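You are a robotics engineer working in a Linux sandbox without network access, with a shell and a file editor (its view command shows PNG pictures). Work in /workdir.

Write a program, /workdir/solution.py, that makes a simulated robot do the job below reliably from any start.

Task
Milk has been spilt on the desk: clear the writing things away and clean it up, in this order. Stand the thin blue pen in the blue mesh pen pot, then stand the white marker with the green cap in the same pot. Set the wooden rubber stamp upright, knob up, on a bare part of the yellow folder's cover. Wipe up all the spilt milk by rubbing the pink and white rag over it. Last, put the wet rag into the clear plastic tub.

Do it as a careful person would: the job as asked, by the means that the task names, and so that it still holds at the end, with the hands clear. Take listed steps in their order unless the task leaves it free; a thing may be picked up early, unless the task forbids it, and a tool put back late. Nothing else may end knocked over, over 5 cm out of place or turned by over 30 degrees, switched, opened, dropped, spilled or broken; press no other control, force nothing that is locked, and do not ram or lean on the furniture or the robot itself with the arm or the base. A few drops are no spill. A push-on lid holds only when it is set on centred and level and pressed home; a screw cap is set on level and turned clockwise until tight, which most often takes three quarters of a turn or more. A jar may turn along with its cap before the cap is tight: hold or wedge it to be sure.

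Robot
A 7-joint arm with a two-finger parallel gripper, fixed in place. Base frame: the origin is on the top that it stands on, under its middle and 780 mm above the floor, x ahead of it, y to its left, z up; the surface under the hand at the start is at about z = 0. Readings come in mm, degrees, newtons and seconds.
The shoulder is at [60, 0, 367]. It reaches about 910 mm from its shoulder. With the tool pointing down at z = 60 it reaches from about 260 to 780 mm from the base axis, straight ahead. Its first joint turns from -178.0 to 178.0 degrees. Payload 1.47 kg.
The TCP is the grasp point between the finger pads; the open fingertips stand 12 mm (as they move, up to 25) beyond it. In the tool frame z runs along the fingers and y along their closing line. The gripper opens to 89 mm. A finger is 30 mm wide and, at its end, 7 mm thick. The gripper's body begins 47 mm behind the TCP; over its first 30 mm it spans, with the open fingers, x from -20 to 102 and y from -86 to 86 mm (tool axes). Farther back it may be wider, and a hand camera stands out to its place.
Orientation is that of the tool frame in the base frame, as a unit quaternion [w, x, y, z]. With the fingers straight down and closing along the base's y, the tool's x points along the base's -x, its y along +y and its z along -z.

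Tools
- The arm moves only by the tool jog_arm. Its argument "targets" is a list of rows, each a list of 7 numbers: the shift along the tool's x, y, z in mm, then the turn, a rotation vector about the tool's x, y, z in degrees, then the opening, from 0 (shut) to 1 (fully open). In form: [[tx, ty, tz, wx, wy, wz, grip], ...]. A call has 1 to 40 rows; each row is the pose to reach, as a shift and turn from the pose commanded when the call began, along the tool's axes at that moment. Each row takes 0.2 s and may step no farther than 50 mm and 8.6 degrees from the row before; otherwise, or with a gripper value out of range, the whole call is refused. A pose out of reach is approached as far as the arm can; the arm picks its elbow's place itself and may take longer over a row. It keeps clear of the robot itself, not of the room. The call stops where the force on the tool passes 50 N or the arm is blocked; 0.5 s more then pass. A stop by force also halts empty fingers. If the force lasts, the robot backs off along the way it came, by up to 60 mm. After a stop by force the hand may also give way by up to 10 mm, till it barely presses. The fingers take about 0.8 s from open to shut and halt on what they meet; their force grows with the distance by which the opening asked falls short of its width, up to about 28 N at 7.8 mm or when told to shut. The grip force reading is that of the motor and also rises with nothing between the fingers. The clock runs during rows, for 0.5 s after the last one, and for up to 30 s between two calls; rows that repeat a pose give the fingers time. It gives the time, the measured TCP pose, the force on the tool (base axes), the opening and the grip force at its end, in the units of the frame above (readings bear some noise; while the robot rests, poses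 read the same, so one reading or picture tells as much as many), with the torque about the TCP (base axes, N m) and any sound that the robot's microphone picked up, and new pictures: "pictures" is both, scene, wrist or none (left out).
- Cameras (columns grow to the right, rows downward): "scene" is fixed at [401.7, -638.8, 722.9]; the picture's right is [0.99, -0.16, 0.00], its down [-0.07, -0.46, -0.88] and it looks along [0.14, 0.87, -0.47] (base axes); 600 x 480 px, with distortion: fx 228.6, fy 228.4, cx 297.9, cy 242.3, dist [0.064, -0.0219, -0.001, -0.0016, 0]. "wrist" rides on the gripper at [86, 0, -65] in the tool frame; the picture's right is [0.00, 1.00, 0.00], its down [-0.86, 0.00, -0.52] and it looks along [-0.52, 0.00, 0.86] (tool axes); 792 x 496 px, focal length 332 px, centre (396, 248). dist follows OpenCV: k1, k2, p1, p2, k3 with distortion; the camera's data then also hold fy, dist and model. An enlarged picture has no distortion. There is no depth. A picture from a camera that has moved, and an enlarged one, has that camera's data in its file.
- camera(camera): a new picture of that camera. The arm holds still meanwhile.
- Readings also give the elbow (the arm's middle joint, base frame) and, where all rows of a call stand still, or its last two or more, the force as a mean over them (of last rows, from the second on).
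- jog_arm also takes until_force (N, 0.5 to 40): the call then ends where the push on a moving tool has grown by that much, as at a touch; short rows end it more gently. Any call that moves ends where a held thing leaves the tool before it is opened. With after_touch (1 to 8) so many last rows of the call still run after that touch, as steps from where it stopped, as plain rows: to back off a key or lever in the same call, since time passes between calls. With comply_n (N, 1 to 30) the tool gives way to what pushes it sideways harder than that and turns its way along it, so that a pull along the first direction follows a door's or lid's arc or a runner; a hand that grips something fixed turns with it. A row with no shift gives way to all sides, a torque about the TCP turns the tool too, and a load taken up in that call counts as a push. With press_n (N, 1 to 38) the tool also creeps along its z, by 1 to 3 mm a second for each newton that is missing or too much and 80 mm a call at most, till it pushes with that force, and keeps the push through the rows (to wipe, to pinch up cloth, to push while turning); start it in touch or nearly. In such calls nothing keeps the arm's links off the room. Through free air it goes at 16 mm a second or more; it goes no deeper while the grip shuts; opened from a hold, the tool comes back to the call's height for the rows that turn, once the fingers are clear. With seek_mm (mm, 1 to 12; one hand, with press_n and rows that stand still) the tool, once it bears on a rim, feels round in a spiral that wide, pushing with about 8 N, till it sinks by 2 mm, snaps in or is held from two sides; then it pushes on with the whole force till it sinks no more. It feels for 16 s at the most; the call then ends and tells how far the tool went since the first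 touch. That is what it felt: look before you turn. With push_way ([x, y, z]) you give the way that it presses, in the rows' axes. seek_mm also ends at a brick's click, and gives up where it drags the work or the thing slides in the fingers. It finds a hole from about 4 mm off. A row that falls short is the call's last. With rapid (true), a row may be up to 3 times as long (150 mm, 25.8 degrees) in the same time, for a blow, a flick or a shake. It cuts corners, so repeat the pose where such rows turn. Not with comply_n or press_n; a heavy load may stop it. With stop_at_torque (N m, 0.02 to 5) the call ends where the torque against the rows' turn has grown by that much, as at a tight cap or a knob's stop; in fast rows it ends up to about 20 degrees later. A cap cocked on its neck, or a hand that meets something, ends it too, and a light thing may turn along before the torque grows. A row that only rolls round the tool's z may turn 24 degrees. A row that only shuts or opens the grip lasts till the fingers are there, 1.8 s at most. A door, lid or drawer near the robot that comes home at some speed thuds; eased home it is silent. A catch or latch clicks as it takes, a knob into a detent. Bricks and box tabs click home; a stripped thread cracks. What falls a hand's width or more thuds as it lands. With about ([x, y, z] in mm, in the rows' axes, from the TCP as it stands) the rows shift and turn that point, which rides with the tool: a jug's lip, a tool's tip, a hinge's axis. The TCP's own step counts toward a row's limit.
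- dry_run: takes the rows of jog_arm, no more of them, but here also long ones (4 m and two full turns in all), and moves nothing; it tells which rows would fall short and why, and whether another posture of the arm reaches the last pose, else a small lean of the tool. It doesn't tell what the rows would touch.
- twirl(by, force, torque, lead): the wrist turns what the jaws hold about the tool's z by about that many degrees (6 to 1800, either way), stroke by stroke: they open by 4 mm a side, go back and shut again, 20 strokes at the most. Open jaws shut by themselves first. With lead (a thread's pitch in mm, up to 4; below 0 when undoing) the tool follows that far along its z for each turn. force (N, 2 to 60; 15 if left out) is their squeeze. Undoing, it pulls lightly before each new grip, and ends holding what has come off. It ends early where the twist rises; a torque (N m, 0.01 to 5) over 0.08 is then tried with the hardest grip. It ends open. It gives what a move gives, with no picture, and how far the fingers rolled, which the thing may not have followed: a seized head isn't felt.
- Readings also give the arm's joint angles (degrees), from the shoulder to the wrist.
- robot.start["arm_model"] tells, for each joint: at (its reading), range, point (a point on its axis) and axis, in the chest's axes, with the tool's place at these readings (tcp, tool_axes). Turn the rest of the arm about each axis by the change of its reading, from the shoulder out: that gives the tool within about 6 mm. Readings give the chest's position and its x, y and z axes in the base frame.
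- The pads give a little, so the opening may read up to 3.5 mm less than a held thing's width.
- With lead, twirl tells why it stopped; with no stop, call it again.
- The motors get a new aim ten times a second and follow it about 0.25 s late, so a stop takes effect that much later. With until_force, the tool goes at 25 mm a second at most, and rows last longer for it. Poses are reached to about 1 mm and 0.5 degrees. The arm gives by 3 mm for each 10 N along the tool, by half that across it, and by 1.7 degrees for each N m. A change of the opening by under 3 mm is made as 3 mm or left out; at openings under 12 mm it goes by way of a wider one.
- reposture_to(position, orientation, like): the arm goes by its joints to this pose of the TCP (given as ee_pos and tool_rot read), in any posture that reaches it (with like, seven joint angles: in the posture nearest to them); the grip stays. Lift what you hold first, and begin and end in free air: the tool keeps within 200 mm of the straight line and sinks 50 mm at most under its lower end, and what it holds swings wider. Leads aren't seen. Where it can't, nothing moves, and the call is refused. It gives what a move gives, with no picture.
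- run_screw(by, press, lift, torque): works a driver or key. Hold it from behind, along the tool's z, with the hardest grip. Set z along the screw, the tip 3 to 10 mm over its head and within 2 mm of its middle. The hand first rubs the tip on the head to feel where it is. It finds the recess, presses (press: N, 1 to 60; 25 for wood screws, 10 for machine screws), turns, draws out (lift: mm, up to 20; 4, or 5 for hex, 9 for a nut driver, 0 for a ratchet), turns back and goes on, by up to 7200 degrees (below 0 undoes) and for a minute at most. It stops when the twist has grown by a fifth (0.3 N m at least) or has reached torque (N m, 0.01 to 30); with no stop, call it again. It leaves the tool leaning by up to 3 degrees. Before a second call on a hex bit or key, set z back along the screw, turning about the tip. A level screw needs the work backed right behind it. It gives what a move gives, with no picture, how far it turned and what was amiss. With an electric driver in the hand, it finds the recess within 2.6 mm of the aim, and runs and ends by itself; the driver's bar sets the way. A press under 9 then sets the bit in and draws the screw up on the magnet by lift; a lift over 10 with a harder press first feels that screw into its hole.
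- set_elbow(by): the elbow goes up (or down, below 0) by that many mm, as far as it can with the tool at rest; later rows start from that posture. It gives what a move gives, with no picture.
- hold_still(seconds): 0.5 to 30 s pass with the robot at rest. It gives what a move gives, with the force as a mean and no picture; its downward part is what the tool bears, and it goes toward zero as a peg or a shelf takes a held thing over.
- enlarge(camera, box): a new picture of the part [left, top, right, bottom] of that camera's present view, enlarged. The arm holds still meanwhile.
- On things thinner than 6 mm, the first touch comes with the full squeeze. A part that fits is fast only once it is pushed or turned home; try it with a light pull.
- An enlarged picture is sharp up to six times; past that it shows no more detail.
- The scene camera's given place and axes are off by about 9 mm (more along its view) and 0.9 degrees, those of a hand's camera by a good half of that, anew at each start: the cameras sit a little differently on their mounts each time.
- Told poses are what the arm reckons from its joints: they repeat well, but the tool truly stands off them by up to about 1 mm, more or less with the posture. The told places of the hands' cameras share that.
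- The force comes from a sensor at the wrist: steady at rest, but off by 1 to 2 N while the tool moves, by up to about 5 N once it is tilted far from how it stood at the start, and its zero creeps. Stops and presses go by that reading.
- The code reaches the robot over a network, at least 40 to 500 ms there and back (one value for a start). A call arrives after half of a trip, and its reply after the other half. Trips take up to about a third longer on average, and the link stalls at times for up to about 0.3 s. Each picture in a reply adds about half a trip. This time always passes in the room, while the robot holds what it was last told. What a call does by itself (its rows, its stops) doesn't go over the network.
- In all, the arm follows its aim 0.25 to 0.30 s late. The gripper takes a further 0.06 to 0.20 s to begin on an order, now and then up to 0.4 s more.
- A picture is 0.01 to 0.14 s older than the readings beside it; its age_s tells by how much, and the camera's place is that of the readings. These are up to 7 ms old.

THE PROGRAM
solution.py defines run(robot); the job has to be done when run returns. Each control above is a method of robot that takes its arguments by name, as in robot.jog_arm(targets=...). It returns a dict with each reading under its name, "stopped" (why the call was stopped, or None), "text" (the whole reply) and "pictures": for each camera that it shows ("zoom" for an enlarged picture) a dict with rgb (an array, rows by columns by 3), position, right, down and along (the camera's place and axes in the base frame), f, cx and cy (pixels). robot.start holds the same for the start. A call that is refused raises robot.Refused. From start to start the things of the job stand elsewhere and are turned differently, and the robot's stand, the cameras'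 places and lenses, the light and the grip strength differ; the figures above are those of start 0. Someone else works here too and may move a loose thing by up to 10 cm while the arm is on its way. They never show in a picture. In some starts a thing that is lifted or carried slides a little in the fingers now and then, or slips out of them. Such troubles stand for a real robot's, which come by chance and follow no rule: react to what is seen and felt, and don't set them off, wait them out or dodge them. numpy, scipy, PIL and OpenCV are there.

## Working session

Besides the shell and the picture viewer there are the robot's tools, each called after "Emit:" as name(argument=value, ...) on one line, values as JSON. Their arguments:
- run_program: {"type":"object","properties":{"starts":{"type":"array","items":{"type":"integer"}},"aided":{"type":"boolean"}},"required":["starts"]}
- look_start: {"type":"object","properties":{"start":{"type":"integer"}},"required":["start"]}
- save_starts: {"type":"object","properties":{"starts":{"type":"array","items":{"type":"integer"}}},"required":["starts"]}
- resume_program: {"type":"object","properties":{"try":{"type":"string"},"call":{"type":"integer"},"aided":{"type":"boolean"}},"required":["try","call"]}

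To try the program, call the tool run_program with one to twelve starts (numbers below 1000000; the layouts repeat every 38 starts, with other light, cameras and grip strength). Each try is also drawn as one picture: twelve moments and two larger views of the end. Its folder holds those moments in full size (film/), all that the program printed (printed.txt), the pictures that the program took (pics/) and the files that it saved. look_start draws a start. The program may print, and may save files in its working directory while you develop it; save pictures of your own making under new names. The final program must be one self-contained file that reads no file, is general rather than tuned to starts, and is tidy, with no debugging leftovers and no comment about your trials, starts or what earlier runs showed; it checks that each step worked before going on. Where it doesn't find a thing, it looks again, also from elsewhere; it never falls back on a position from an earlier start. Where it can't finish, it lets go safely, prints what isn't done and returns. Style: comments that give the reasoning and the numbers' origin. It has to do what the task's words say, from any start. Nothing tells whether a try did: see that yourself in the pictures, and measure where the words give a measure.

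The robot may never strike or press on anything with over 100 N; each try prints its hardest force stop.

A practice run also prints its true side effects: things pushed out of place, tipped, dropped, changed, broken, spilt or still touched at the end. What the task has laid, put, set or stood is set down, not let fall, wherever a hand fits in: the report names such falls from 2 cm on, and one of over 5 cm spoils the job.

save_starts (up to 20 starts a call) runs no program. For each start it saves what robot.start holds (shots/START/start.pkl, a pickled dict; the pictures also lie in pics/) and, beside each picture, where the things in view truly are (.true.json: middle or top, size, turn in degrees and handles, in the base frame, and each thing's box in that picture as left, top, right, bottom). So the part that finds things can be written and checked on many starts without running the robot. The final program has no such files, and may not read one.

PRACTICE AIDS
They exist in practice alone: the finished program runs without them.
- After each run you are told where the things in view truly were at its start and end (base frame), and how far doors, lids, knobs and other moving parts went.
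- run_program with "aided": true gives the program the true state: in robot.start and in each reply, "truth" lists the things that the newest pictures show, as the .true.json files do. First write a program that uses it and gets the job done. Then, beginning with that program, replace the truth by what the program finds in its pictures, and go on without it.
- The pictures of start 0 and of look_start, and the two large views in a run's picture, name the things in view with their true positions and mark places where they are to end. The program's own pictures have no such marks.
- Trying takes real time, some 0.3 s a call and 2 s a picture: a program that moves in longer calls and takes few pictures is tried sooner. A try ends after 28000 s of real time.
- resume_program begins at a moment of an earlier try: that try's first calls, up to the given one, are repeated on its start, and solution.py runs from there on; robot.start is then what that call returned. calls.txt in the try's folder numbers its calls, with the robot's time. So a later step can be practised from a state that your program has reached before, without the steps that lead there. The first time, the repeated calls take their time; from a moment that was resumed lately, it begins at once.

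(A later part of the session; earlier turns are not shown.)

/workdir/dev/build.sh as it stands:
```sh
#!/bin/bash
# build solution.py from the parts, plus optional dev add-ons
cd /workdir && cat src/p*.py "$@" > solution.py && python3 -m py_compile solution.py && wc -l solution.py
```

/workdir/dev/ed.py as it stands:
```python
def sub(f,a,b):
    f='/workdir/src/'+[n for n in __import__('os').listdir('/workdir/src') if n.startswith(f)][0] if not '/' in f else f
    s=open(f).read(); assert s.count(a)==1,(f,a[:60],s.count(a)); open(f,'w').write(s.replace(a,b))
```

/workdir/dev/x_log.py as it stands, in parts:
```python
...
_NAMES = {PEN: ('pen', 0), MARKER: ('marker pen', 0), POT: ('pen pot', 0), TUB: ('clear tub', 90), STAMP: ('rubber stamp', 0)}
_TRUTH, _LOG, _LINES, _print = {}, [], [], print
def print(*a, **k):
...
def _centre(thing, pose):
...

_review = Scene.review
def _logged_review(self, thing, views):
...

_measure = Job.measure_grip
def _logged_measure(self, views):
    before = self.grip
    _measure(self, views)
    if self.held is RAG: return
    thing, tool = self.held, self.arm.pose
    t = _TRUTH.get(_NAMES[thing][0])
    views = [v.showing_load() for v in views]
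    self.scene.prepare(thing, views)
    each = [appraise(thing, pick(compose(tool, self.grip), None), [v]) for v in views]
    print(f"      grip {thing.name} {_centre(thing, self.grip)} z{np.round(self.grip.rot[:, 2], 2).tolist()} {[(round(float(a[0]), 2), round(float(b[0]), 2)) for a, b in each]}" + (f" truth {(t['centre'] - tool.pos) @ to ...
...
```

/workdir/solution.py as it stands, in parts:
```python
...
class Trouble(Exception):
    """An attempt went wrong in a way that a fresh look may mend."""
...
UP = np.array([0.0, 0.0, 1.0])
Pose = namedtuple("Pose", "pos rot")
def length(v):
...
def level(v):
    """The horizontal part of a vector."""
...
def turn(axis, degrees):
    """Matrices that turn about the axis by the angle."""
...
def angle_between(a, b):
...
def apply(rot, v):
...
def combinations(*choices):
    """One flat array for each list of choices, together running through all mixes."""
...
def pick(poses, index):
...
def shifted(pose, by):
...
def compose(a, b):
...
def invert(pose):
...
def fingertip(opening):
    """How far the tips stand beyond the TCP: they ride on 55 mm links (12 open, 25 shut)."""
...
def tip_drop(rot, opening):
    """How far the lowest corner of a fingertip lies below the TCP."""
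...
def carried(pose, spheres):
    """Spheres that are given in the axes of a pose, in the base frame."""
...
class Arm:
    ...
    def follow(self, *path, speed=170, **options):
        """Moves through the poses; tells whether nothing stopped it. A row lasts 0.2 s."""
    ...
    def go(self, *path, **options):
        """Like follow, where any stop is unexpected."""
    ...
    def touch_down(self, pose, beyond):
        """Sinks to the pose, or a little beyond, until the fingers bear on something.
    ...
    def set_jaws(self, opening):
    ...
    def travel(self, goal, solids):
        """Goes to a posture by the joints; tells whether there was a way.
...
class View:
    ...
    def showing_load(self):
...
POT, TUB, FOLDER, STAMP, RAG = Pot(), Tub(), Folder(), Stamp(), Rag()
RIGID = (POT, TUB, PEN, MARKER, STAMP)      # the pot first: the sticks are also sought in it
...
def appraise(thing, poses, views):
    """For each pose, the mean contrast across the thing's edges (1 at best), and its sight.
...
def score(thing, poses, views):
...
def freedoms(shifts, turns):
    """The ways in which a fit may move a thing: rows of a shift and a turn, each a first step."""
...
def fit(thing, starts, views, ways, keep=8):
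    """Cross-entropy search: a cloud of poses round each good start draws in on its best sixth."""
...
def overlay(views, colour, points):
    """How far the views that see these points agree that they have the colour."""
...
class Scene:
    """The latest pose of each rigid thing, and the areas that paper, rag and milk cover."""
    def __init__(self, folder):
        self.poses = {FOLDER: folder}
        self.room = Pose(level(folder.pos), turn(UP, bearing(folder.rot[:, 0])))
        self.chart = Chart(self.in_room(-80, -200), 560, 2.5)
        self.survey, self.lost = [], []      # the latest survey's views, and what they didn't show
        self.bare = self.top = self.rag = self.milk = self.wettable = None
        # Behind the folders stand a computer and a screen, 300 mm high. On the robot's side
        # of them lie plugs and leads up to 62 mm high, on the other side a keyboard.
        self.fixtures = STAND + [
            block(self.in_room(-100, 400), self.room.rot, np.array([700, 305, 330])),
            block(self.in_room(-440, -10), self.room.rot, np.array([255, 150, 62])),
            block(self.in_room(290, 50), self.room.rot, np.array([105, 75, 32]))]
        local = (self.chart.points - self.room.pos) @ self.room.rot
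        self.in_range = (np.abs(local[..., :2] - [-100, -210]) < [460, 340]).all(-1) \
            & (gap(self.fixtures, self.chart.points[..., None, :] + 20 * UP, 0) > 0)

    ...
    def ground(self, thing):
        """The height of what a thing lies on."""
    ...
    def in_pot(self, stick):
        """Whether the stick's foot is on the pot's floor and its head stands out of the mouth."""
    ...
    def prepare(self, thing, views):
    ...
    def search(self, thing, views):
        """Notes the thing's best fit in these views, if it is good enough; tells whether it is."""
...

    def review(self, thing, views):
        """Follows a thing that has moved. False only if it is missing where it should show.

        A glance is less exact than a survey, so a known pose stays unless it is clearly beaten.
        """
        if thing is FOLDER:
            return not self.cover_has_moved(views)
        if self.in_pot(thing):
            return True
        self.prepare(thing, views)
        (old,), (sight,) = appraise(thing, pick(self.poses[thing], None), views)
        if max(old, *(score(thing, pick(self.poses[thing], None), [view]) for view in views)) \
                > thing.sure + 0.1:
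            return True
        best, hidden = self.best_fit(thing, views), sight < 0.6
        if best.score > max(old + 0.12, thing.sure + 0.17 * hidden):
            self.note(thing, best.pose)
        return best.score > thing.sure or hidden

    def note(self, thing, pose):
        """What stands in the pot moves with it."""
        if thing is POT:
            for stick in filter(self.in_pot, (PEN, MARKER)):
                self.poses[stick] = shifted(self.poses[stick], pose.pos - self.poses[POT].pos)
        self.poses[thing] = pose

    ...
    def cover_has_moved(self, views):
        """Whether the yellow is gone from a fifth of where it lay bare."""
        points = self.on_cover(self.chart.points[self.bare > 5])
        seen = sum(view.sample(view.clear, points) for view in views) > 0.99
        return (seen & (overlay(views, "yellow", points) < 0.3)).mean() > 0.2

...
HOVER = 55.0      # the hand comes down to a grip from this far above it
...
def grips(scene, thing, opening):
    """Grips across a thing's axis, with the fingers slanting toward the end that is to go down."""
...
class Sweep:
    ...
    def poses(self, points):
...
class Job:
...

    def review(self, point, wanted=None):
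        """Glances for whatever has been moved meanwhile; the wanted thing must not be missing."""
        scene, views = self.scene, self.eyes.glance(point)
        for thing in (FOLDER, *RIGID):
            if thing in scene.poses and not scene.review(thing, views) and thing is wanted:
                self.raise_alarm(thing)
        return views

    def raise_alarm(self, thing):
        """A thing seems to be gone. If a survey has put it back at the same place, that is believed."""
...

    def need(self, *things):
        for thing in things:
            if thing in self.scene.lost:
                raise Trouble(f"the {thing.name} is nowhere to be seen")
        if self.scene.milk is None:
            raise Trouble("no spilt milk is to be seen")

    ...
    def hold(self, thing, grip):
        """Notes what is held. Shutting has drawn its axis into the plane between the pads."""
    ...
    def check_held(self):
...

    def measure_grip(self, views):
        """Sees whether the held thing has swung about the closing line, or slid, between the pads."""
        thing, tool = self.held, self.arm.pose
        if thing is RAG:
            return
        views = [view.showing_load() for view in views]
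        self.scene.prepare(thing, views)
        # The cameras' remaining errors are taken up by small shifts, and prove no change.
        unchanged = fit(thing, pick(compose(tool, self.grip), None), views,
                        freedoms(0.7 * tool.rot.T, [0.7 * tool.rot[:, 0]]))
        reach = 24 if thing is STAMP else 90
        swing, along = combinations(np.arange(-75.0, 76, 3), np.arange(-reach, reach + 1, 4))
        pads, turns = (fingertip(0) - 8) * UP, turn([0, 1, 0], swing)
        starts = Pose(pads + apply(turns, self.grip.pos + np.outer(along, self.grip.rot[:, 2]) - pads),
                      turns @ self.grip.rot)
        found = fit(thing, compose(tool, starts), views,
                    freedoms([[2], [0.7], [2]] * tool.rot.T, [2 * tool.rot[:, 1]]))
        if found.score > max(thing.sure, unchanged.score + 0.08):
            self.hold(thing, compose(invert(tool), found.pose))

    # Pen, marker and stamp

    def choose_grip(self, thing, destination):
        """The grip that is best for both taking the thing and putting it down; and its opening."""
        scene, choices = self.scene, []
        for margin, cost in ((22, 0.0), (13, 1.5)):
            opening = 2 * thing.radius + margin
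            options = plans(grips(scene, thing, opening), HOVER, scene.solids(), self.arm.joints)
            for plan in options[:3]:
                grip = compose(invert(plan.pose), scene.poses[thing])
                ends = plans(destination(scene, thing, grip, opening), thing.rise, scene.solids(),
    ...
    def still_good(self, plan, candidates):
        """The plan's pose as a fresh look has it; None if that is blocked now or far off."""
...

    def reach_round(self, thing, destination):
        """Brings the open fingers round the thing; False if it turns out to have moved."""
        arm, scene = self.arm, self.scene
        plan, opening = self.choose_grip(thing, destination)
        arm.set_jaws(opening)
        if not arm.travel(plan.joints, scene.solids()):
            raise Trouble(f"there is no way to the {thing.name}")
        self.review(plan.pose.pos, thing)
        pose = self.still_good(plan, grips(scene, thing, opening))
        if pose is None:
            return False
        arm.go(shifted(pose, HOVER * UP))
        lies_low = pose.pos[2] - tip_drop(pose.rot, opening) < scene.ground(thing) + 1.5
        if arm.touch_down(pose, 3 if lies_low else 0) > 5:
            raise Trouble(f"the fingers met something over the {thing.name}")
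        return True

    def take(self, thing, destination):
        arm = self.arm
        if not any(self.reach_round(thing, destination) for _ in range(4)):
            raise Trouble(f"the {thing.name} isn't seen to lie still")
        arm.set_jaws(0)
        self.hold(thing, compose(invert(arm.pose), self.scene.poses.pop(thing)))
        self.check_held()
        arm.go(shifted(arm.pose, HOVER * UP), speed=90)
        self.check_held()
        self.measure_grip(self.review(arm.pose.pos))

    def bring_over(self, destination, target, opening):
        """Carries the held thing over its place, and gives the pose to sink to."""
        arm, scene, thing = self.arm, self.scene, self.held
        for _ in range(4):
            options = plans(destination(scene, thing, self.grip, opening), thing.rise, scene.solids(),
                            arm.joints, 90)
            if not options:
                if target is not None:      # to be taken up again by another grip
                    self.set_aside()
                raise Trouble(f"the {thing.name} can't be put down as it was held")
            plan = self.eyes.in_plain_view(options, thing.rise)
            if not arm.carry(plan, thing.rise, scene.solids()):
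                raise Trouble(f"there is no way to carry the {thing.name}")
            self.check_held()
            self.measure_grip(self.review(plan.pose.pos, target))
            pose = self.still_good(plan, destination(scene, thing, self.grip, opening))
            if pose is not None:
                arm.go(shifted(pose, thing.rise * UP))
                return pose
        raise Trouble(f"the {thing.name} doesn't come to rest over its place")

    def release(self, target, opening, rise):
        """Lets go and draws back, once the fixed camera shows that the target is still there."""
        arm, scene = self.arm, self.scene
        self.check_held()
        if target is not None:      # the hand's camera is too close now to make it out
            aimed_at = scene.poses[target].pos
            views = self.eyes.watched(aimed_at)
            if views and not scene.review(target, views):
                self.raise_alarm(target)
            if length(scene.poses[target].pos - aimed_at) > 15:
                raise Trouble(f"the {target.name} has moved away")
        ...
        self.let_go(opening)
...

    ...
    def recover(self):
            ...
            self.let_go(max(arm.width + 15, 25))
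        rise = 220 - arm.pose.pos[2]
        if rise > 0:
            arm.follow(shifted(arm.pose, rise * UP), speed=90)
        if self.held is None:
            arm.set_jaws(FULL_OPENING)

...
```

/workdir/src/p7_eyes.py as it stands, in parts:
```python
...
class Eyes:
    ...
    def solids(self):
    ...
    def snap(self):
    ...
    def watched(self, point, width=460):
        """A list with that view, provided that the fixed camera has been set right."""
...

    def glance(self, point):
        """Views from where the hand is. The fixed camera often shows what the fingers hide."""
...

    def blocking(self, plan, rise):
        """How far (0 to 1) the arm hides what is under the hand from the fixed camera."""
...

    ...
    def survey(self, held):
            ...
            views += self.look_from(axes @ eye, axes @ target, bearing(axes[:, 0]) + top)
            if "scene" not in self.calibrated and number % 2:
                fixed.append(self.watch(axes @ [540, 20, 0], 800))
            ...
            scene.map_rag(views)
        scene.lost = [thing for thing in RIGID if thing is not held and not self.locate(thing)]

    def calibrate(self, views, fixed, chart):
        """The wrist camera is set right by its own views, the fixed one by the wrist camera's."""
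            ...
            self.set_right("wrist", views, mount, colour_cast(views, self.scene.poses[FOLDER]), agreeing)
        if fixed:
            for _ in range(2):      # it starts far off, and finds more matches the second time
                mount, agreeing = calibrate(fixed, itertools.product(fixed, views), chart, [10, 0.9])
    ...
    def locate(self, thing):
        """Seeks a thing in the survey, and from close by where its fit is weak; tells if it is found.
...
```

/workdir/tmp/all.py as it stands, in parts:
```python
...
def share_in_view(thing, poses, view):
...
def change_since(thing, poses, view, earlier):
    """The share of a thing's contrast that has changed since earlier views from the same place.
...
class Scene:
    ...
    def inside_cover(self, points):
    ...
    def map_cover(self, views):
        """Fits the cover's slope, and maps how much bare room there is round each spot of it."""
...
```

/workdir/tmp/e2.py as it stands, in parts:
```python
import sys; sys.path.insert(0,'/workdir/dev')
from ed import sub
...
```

View /workdir/tmp/a.png

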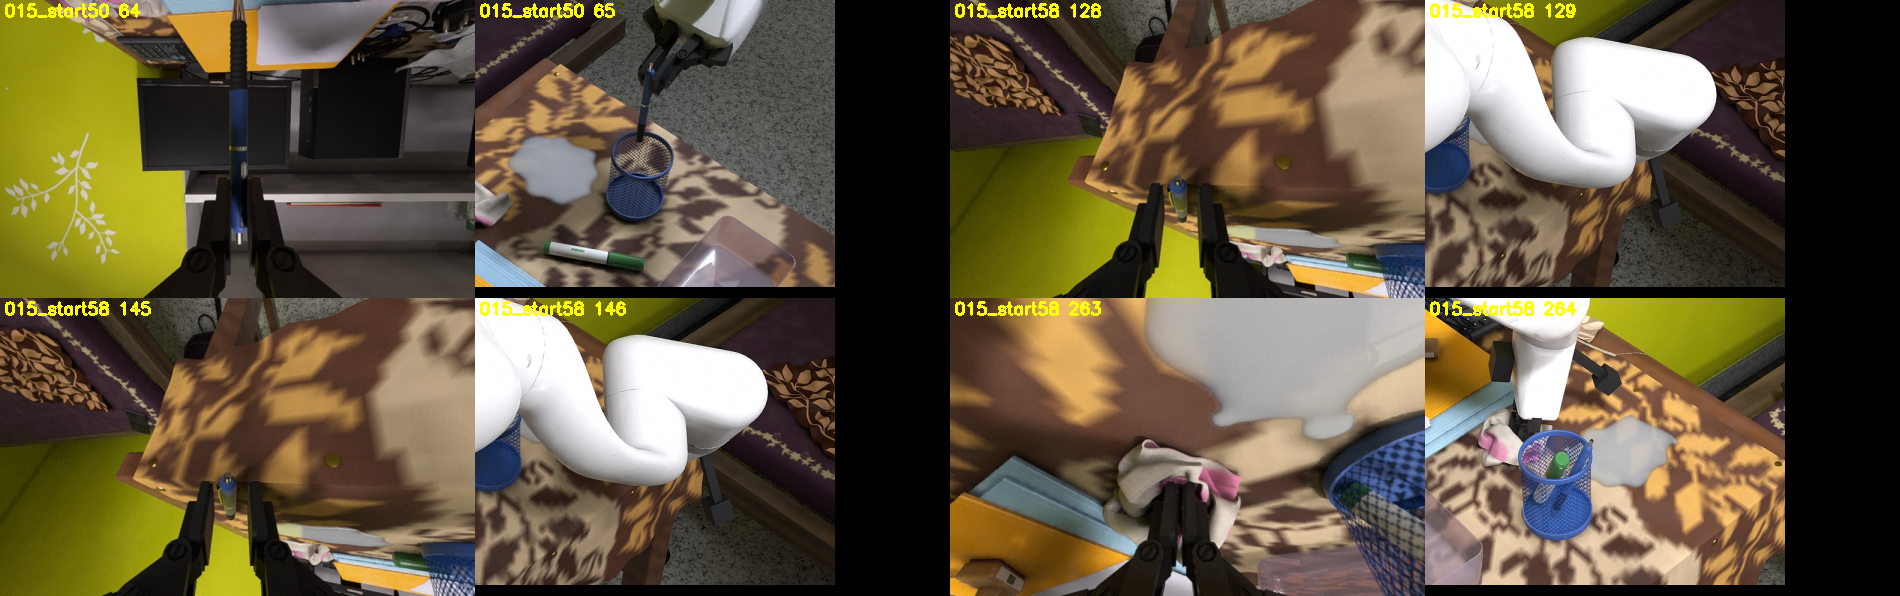

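```bash
cd /workdir && cat > tmp/e3.py <<'EOF'
import sys,re; sys.path.insert(0,'/workdir/dev')
from ed import sub
def cut(f,a,b,new):
    import os
    f='/workdir/src/'+[n for n in os.listdir('/workdir/src') if n.startswith(f)][0]
    s=open(f).read(); i=s.index(a); j=s.index(b,i); open(f,'w').write(s[:i]+new+s[j:])
cut('p5','    def review(self, thing, views):','    def note(self','''    def has_moved(self, thing, close, fixed):
        """Whether the hand's views miss a thing, or the fixed camera's show it changed.

        Shadows and glare change up to a quarter of its contrast, a shift by 6 mm over 0.4 of it.
        """
        if thing is FOLDER:
            return self.cover_has_moved(close + fixed)
        if self.in_pot(thing):
            return False
        self.prepare(thing, close + fixed)
        pose, earlier = pick(self.poses[thing], None), self.earlier.get(thing)
        if earlier and any(change_since(thing, pose, view, earlier) > 0.35 for view in fixed):
            return True
        return any(share_in_view(thing, pose, view) > 0.8 and score(thing, pose, [view]) < 0.25 * thing.sure
                   for view in close)

    def follow_pot(self, views, fixed):
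        """Finds the pot again at a glance; of all the things, only it shows clearly enough for that."""
        self.earlier[POT] = fixed
        return self.search(POT, views)

''')
sub('p5','''        self.survey, self.lost = [], []      # the latest survey's views, and what they didn't show
''','''        self.survey, self.lost = [], []      # the latest survey's views, and what they didn't show
        self.earlier = {}                    # the fixed camera's views of each thing where it is
''')
sub('p5','''        """Whether the yellow is gone from a fifth of where it lay bare."""
''','''        """Whether the yellow is gone from a fifth of where it lay bare; low views can't tell."""
        views = [view for view in views if view.place[2] > 250]
''')
sub('p5','''        return (seen & (overlay(views, "yellow", points) < 0.3)).mean() > 0.2''','''        return np.mean(seen & (overlay(views, "yellow", points) < 0.3)) > 0.2''')
cut('p7','    def glance(self, point):','    def blocking','')
sub('p7','''            if "scene" not in self.calibrated and number % 2:''','''            if number % 2:''')
sub('p7','''        scene.lost = [thing for thing in RIGID if thing is not held and not self.locate(thing)]
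''','''        scene.lost = [thing for thing in RIGID if thing is not held and not self.locate(thing)]
        scene.earlier = {thing: fixed for thing in RIGID if thing is not held}
''')
sub('p7','''        if fixed:
            for _ in range(2):''','''        if "scene" not in self.calibrated:
            for _ in range(2):''')
sub('p5','''        self.prepare(thing, close + fixed)
        pose, earlier = pick(self.poses[thing], None), self.earlier.get(thing)
''','''        pose, earlier = pick(self.poses[thing], None), self.earlier.get(thing, [])
        self.prepare(thing, close + fixed + earlier)
''')
cut('p8','    def review(self, point','    def need(','''    def review(self, point, with_hand=True):
        """Glances for whatever has been moved meanwhile, and returns the views.

        The fixed camera often shows what the fingers hide. If a survey has put a thing that
        seemed gone back at the same place, the survey is believed from then on.
        """
        scene, close, fixed = self.scene, [self.eyes.snap()] if with_hand else [], self.eyes.watched(point)
        for thing, pose in list(scene.poses.items()):
            believed = thing in self.missed and length(self.missed[thing] - pose.pos) < 4
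            if believed or thing in scene.lost or not scene.has_moved(thing, close, fixed):
                continue
            if not (thing is POT and scene.follow_pot(close + fixed, fixed)):
                self.missed[thing] = pose.pos
                raise Trouble(f"the {thing.name} is no longer where it was")
        return close + fixed

''')
cut('p8','    def measure_grip(self, views):','    # Pen, marker and stamp','''    def measure_grip(self, views):
        """Sees whether the held thing has swung about the closing line, or slid, between the pads."""
        thing, tool, grip = self.held, self.arm.pose, self.grip
        if thing is RAG:
            return
        views = [view.showing_load() for view in views]
        self.scene.prepare(thing, views)
        axis = grip.rot[:, 2]
        place = ((fingertip(0) - 8) * UP - grip.pos) @ axis
        pinched = grip.pos + place * axis

        def doubt(poses):
            """One view can't tell depth: the axis stays between the pads, and small changes are likelier."""
            local = compose(invert(tool), poses)
            seen_from_thing = apply(local.rot.mT, pinched - local.pos)
            return (0.004 * (np.abs(seen_from_thing[:, 2] - place) + angle_between(local.rot[..., 2], axis))
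                    + 0.005 * length(level(seen_from_thing)) ** 2)

        reach = 24 if thing is STAMP else 60
        swing, along = combinations(np.arange(-66.0, 67, 2), np.arange(-reach, reach + 1, 4))
        turns = turn([0, 1, 0], swing)
        starts = Pose(pinched + apply(turns, np.outer(along - place, axis)), turns @ grip.rot)
        found = fit(thing, compose(tool, starts), views,
                    freedoms([[2], [0.7], [2]] * tool.rot.T, [2 * tool.rot[:, 1]]), doubt=doubt)
        seen = compose(invert(tool), found.pose)
        # A change of under 5 mm is within the cameras' remaining error.
        if found.score > thing.sure - 0.15 and length(carried(seen, thing.spheres) - self.arm.load).max() > 5:
            self.hold(thing, seen)

''')
cut('p8','    def reach_round(self','    def bring_over','''    def take(self, thing, destination):
        arm, scene = self.arm, self.scene
        plan, opening = self.choose_grip(thing, destination)
        arm.set_jaws(opening)
        if not arm.travel(plan.joints, scene.solids()):
            raise Trouble(f"there is no way to the {thing.name}")
        self.review(plan.pose.pos)
        pose = self.still_good(plan, grips(scene, thing, opening))
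        if pose is None:
            raise Trouble(f"the pot has come into the way of the {thing.name}")
        arm.go(shifted(pose, HOVER * UP))
        lies_low = pose.pos[2] - tip_drop(pose.rot, opening) < scene.ground(thing) + 1.5
        if arm.touch_down(pose, 3 if lies_low else 0) > 5:
            raise Trouble(f"the fingers met something over the {thing.name}")
        arm.set_jaws(0)
        scene.earlier.pop(thing, None)
        self.hold(thing, compose(invert(arm.pose), scene.poses.pop(thing)))
        self.check_held()
        arm.go(shifted(arm.pose, HOVER * UP), speed=90)
        self.check_held()
        self.measure_grip(self.review(arm.pose.pos))

''')
sub('p8','''            self.measure_grip(self.review(plan.pose.pos, target))''','''            self.measure_grip(self.review(plan.pose.pos))''')
sub('p8','''            aimed_at = scene.poses[target].pos
            views = self.eyes.watched(aimed_at)
            if views and not scene.review(target, views):
                self.raise_alarm(target)
''','''            aimed_at = scene.poses[target].pos
            self.review(aimed_at, with_hand=False)
''')
sub('p9','''        rise = 220 - arm.pose.pos[2]
        if rise > 0:
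            arm.follow(shifted(arm.pose, rise * UP), speed=90)
''','''        # From 290 mm on, even a pen that hangs by its end clears what stands in the pot.
        rise = (220 if self.held is None else 290) - arm.pose.pos[2]
        if rise > 0:
            arm.follow(shifted(arm.pose, rise * UP), speed=90)
''')
s=open('/workdir/dev/x_log.py').read()
i=s.index('_review = Scene.review'); j=s.index('_measure = Job')
s=s[:i]+'''_moved = Scene.has_moved
def _logged_moved(self, thing, close, fixed):
    out = _moved(self, thing, close, fixed)
    if out:
        text = ''
        if thing is not FOLDER:
            pose = pick(self.poses[thing], None)
            text = f"{[(round(float(score(thing, pose, [v])[0]), 2), round(float(share_in_view(thing, pose, v)[0]), 2)) for v in close + fixed]} change {[round(float(change_since(thing, pose, v, self.earlier[thing])[0]), 2) for v in fixed if self.earlier.get(thing)]}"
            t = _TRUTH.get(_NAMES[thing][0])
            text += f" err {_centre(thing, self.poses[thing]) - t['centre']}" if t else ''
        print(f"      MOVED {thing.name} {text}")
    return out
Scene.has_moved = _logged_moved

'''+s[j:]
s=s.replace("each = [appraise(thing, pick(compose(tool, self.grip), None), [v]) for v in views]","P = pick(compose(tool, self.grip), None)\n    each = [(score(thing, P, [v]), share_in_view(thing, P, v)) for v in views]")
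open('/workdir/dev/x_log.py','w').write(s)
EOF
python3 tmp/e3.py && dev/build.sh dev/x_log.py; grep -n "appraise\|\.glance\|raise_alarm\|scene.review" solution.py; grep -n "def view" -A18 src/p7_eyes.py | head -40
```

```text
2374 solution.py
29:    def view(self, picture, camera):
30-        arm, tool, load = self.arm, self.arm.pose, []
31-        robot = finger_outlines(tool, arm.width)
32-        if camera == "scene":
33-            robot += arm_outlines(tool, arm.joints)
34-        if arm.limp:
35-            load = [tool.pos + fingertip(0) * tool.rot[:, 2] + RAG.hull]
36-        elif len(arm.load):
37-            load = [outline_round(carried(tool, arm.load) + [0, 0, 0, 3])]
38-        view = View(picture, robot, load)
39-        view.correct(*self.errors[camera])
40-        return view
41-
42-    def snap(self):
43-        return self.view(self.robot.camera(camera="wrist")["pictures"]["wrist"], "wrist")
44-
45-    def watch(self, point, width):
46-        """The fixed camera's enlarged view of so many mm round a point, or of the nearest part."""
47-        whole = View(self.fixed)
```

```bash
cd /workdir && python3 - <<'EOF'
import sys; sys.path.insert(0,'/workdir/dev')
from ed import sub
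sub('p7','''        if STAMP not in scene.poses or scene.inside_cover(scene.poses[STAMP].pos) < 0:
            scene.map_cover(views)''','''        stamped = STAMP in scene.poses and scene.inside_cover(scene.poses[STAMP].pos) > 0
        if not stamped or scene.cover_has_moved(views):      # the stamp would leave a hole in the map
            scene.map_cover(views)''')
EOF
dev/build.sh dev/x_log.py; for s in 94 96 76; do echo == $s; grep -B14 -A3 "^Trying" runs/016_start$s/log.txt | grep -v "review\|camera\|enlarge" | cut -c1-190; done; grep -h -A22 "== put" runs/016_start88/log.txt | grep "jog_arm\|hold" | cut -c1-120 | head -40
```

```text
2375 solution.py
== 94
      TRUTH pen [477.0, -95.0, 75.0] -> [470.0, -101.0, 74.0]
   54 t106 jog_arm 1  [484.8 -84.2 126.8] F[ 1.8  0.2 -1.4] w29.6  
   55 t109 jog_arm 6  [484.4 -85.3 197. ] F[ 1.9  0.2 -1.6] w29.6  
   56 t110 jog_arm 1  [484.5 -85.3 196.6] F[ 2.   0.2 -1.6] w88.9  
   57 t112 repostu   [572.  -49.9 233.3] F[ 1.2  0.4 -0.8] w88.9  
   59 t114 repostu   [ 521.8 -146.1  251.8] F[ 0.7  0.5 -0.2] w88.9  
   61 t117 repostu   [474.7  26.3 222.9] F[ 0.6 -0.3 -0.3] w88.9  
      fit pot 3v 0.75 at [487.4 -84.5  49. ] z[0.0, 0.0, 1.0] err [-0.6 -0.5 -0. ] 0.1s
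      fit pen 3v 0.51 at [ 469.9 -101.5   71.2] z[0.14, 0.24, -0.96] err [-0.1 -0.5 -2.8] 0.4s
Trying again: the pen isn't seen where it belongs
== recover 
   63 t119 jog_arm 1  [474.8  26.1 221.9] F[ 0.7 -0.3 -0.3] w88.9  
== survey 
== 96
      fit tub 2v 0.09 at [509.2 -31.7  30. ] z[0.0, 0.0, 1.0] err [  59.2 -101.7   -0. ] 0.1s
      fit marker 2v 0.37 at [605.7 107.4   9. ] z[-0.99, 0.11, 0.0] err [ 0.7 12.4  0. ] 0.2s
      fit stamp 2v 0.00 at [350.6 -73.5  39. ] z[0.0, 0.0, 1.0] err [-2.4  0.5 -0. ] 0.1s
   24 t50 jog_arm 1  [ 793.9 -124.8   87.5] F[0.6 0.7 0.1] w22.3  
   25 t51 hold_st  {'seconds': 0.5} [ 794.  -125.1   87.7] F[0.7 0.6 0.3] w22.3  
      TRUTH pen [821.0, -83.0, 5.0] -> [812.0, -32.0, 5.0]
   26 t54 jog_arm 11 {'until_force': 5} [ 794.9 -125.9   35.9] F[0.7 0.6 0.5] w22.3  
   27 t56 jog_arm 7 {'until_force': 3.5} [ 794.9 -126.1   28.9] F[0.8 0.6 1.1] w22.3  
   28 t57 hold_st  {'seconds': 0.5} [ 794.9 -126.1   28.9] F[0.9 0.4 1.1] w22.3  
   29 t59 jog_arm 1  [ 794.9 -126.    28.8] F[0.7 0.8 0.5] w0.0  
Trying again: the pen isn't in the fingers
== recover 
   30 t60 jog_arm 1  [ 795.1 -126.3   29.2] F[1.2 0.3 0.7] w24.8  
   31 t63 jog_arm 11  [ 795.2 -126.5  219.5] F[0.7 0.8 0.1] w24.8  
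== 76
== choose_grip marker 
      cost 0.1 opening 40 tilt 30 joints [ 19.  44.  -0.  98. -46.  44. 109.]
   64 t109 jog_arm 1  [509.  -98.5 259.4] F[ 0.2 -0.1 -0.1] w40.0  
      TRUTH marker pen [677.0, 70.0, 9.0] -> [679.0, 11.0, 9.0]
   65 t111 repostu   [647.2 113.5  85.4] F[ 0.4  0.4 -0.2] w40.0  
      TRUTH marker pen [679.0, 11.0, 9.0] -> [670.0, 0.0, 10.0]
      TRUTH marker pen [670.0, 0.0, 10.0] -> [666.0, -30.0, 10.0]
      fit marker 2v 0.21 at [670.5  -1.2   9. ] z[0.65, -0.76, 0.0] err [ 4.5 28.8 -1. ] 0.2s
Trying again: the marker is no longer where it was
== recover 
   68 t114 jog_arm 8  [646.9 113.5 219.9] F[ 0.3  0.2 -0.1] w40.0  
   69 t116 jog_arm 1  [647.1 113.7 219.9] F[0.2 0.1 0. ] w88.8  
   35 t70 jog_arm 24  [688.6   8.1 324.8] F[0.1 0.2 0.5] w12.0  
   40 t75 jog_arm 1  [678.5  12.4 242.7] F[0.2 0.4 0.7] w12.0  
   41 t80 jog_arm 22 {'until_force': 5} [677.7  11.8 137. ] F[0.2 0.4 0.9] w12.0  
   42 t81 hold_st  {'seconds': 0.5} [677.6  11.7 137. ] F[0.2 0.3 0.9] w12.0  
   43 t83 jog_arm 4  [677.6  11.7 135.8] F[0.2 0.4 0.7] w12.0  
   81 t148 jog_arm 28  [674.7 -16.4 240.2] F[0.1 0.2 0.8] w20.0  
   84 t152 jog_arm 1  [674.7 -16.2 241.3] F[0.1 0.4 0.7] w20.0  
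   85 t157 jog_arm 22 {'until_force': 5} [674.1 -16.7 134.9] F[0.1 0.3 1. ] w20.0  
   86 t158 hold_st  {'seconds': 0.5} [674.1 -16.5 133.8] F[0.1 0.1 0.9] w20.0  
   87 t160 jog_arm 4  [674.1 -16.5 134. ] F[0.1 0.2 0.9] w20.0  
   88 t161 jog_arm 4  [674.1 -16.4 132.9] F[0.1 0.2 0.9] w20.0  
   89 t163 jog_arm 4  [674.2 -16.5 131.7] F[0.3 0.2 0.9] w20.0  
   90 t165 jog_arm 4  [674.3 -16.7 130.8] F[0.3 0.2 1. ] w20.0  
   91 t166 jog_arm 4  [674.3 -16.7 130.9] F[0.4 0.2 0.9] w20.0  
   92 t168 jog_arm 4  [674.1 -16.4 129.8] F[0.2 0.2 1.1] w20.0  
   93 t169 jog_arm 4  [674.2 -16.6 128.6] F[0.3 0.1 0.9] w20.0  
```

```bash
cd /workdir && for s in 88 94 96 99 76 111; do python3 - $s <<'EOF'
import sys,re
s=sys.argv[1]; L=open(f'runs/016_start{s}/log.txt').read().split('\n'); cur=[]
for l in L:
    m=re.search(r'jog_arm 4  \[\s*\S+\s+\S+\s+(\S+)\s*\] F\[\s*(\S+)\s+(\S+)\s+(\S+)\s*\]',l)
    if m: cur.append(f'{m[1]}:{m[4]}')
    elif 'TRUTH' not in l:
        if len(cur)>1: print(s,len(cur),cur[0],' '.join(cur[-4:]))
        cur=[]
EOF
done; grep -A40 "^Trying" runs/016_start94/log.txt | grep "fit\|==" | cut -c1-150;  grep -h "fit pen [36]v\|fit marker [36]v" runs/016_start*/log.txt | awk '$9>50 || $8>50 {print}' | cut -c1-130 | awk '{print $2,$3,$4}' | tr '\n' ';'
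```

```text
88 14 135.8:0.7 128.6:0.7 127.7:0.4 127.3:0.8 126.5:2.3
88 12 134.:0.9 127.5:0.8 126.2:0.9 125.5:0.8 125.3:3.7
94 13 136.5:-2. 129.:-1.6 129.:-1.5 128.:-1.5 127.9:1.1
94 14 134.4:-1. 126.6:-0.9 126.6:-0.9 125.5:-0.8 125.4:1.8
96 14 137.5:-0.5 129.3:-0.6 128.:-0.5 126.9:-0.5 126.6:1.9
96 14 133.3:0. 125.:0. 125.:0. 124.:0.5 123.9:2.6
99 12 125.5:-0.7 119.2:-0.7 118.3:-0.5 117.4:0. 117.3:2.1
99 11 134.1:-0.3 127.6:-0.3 127.6:-0.2 126.1:-0.2 126.:2.5
76 14 123.2:0.1 116.:0.2 115.:0.3 113.8:0.1 113.3:2.2
76 14 134.7:-0.5 127.2:-0.2 125.9:-0.5 125.1:-0.3 124.5:1.4
111 14 150.4:-0.6 142.:-0.4 142.:-0.4 140.7:-0.5 140.7:2.1
111 11 135.3:-0.6 128.9:-0.8 128.9:-0.8 127.8:-1.1 127.1:0.3
== recover 
== survey 
      fit pot 6v 0.65 at [486.8 -84.6  49. ] z[0.0, 0.0, 1.0] err [-1.2 -0.6  0. ] 0.2s
      fit tub 6v 0.59 at [499.  70.  30.] z[0.0, 0.0, 1.0] err [-1.  0.  0.] 0.3s
      fit pen 6v 0.57 at [477.8 -96.2  73.8] z[-0.06, 0.06, -1.0] err [ 7.8  4.8 -0.2] 0.8s
      fit pen 3v 0.57 at [ 475.  -101.    73.4] z[-0.02, 0.12, -0.99] err [ 5.  -0.  -0.6] 0.5s
      fit marker 9v 0.84 at [590.8  85.9   9. ] z[0.07, -1.0, 0.0] err [-2.2 -0.1  0. ] 0.6s
      fit stamp 9v 0.69 at [196.5 -19.2  39. ] z[0.0, 0.0, 1.0] err [-0.5 -0.2  0. ] 3.0s
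== take marker 
== choose_grip marker 
      fit stamp 2v 0.00 at [194.5 -21.7  39. ] z[0.0, 0.0, 1.0] err [-2.5 -2.7 -0. ] 0.2s
pen 6v 0.91;marker 6v 0.87;marker 6v 0.86;pen 3v 0.63;marker 3v 0.67;marker 6v 0.84;pen 3v 0.78;pen 6v 0.79;marker 6v 0.77;marker 3v 0.67;pen 6v 0.83;marker 6v 0.87;pen 3v 0.57;marker 3v 0.69;marker 6v 0.84;pen 3v 0.51;pen 6v 0.57;pen 3v 0.57;marker 3v 0.82;pen 6v 0.94;marker 6v 0.69;pen 6v 0.83;marker 6v 0.69;pen 3v 0.65;marker 3v 0.64;pen 6v 0.87;marker 6v 0.88;pen 3v 0.69;marker 3v 0.85;
```

```bash
cd /workdir && python3 - <<'EOF'
import sys; sys.path.insert(0,'/workdir/dev')
from ed import sub
sub('p8','''            del scene.poses[thing]
            raise Trouble(f"the {thing.name} isn't seen where it belongs")''','''            raise Trouble(f"the {thing.name} isn't seen where it belongs")''')
EOF
dev/build.sh dev/x_log.py
```

```text
2374 solution.py
```

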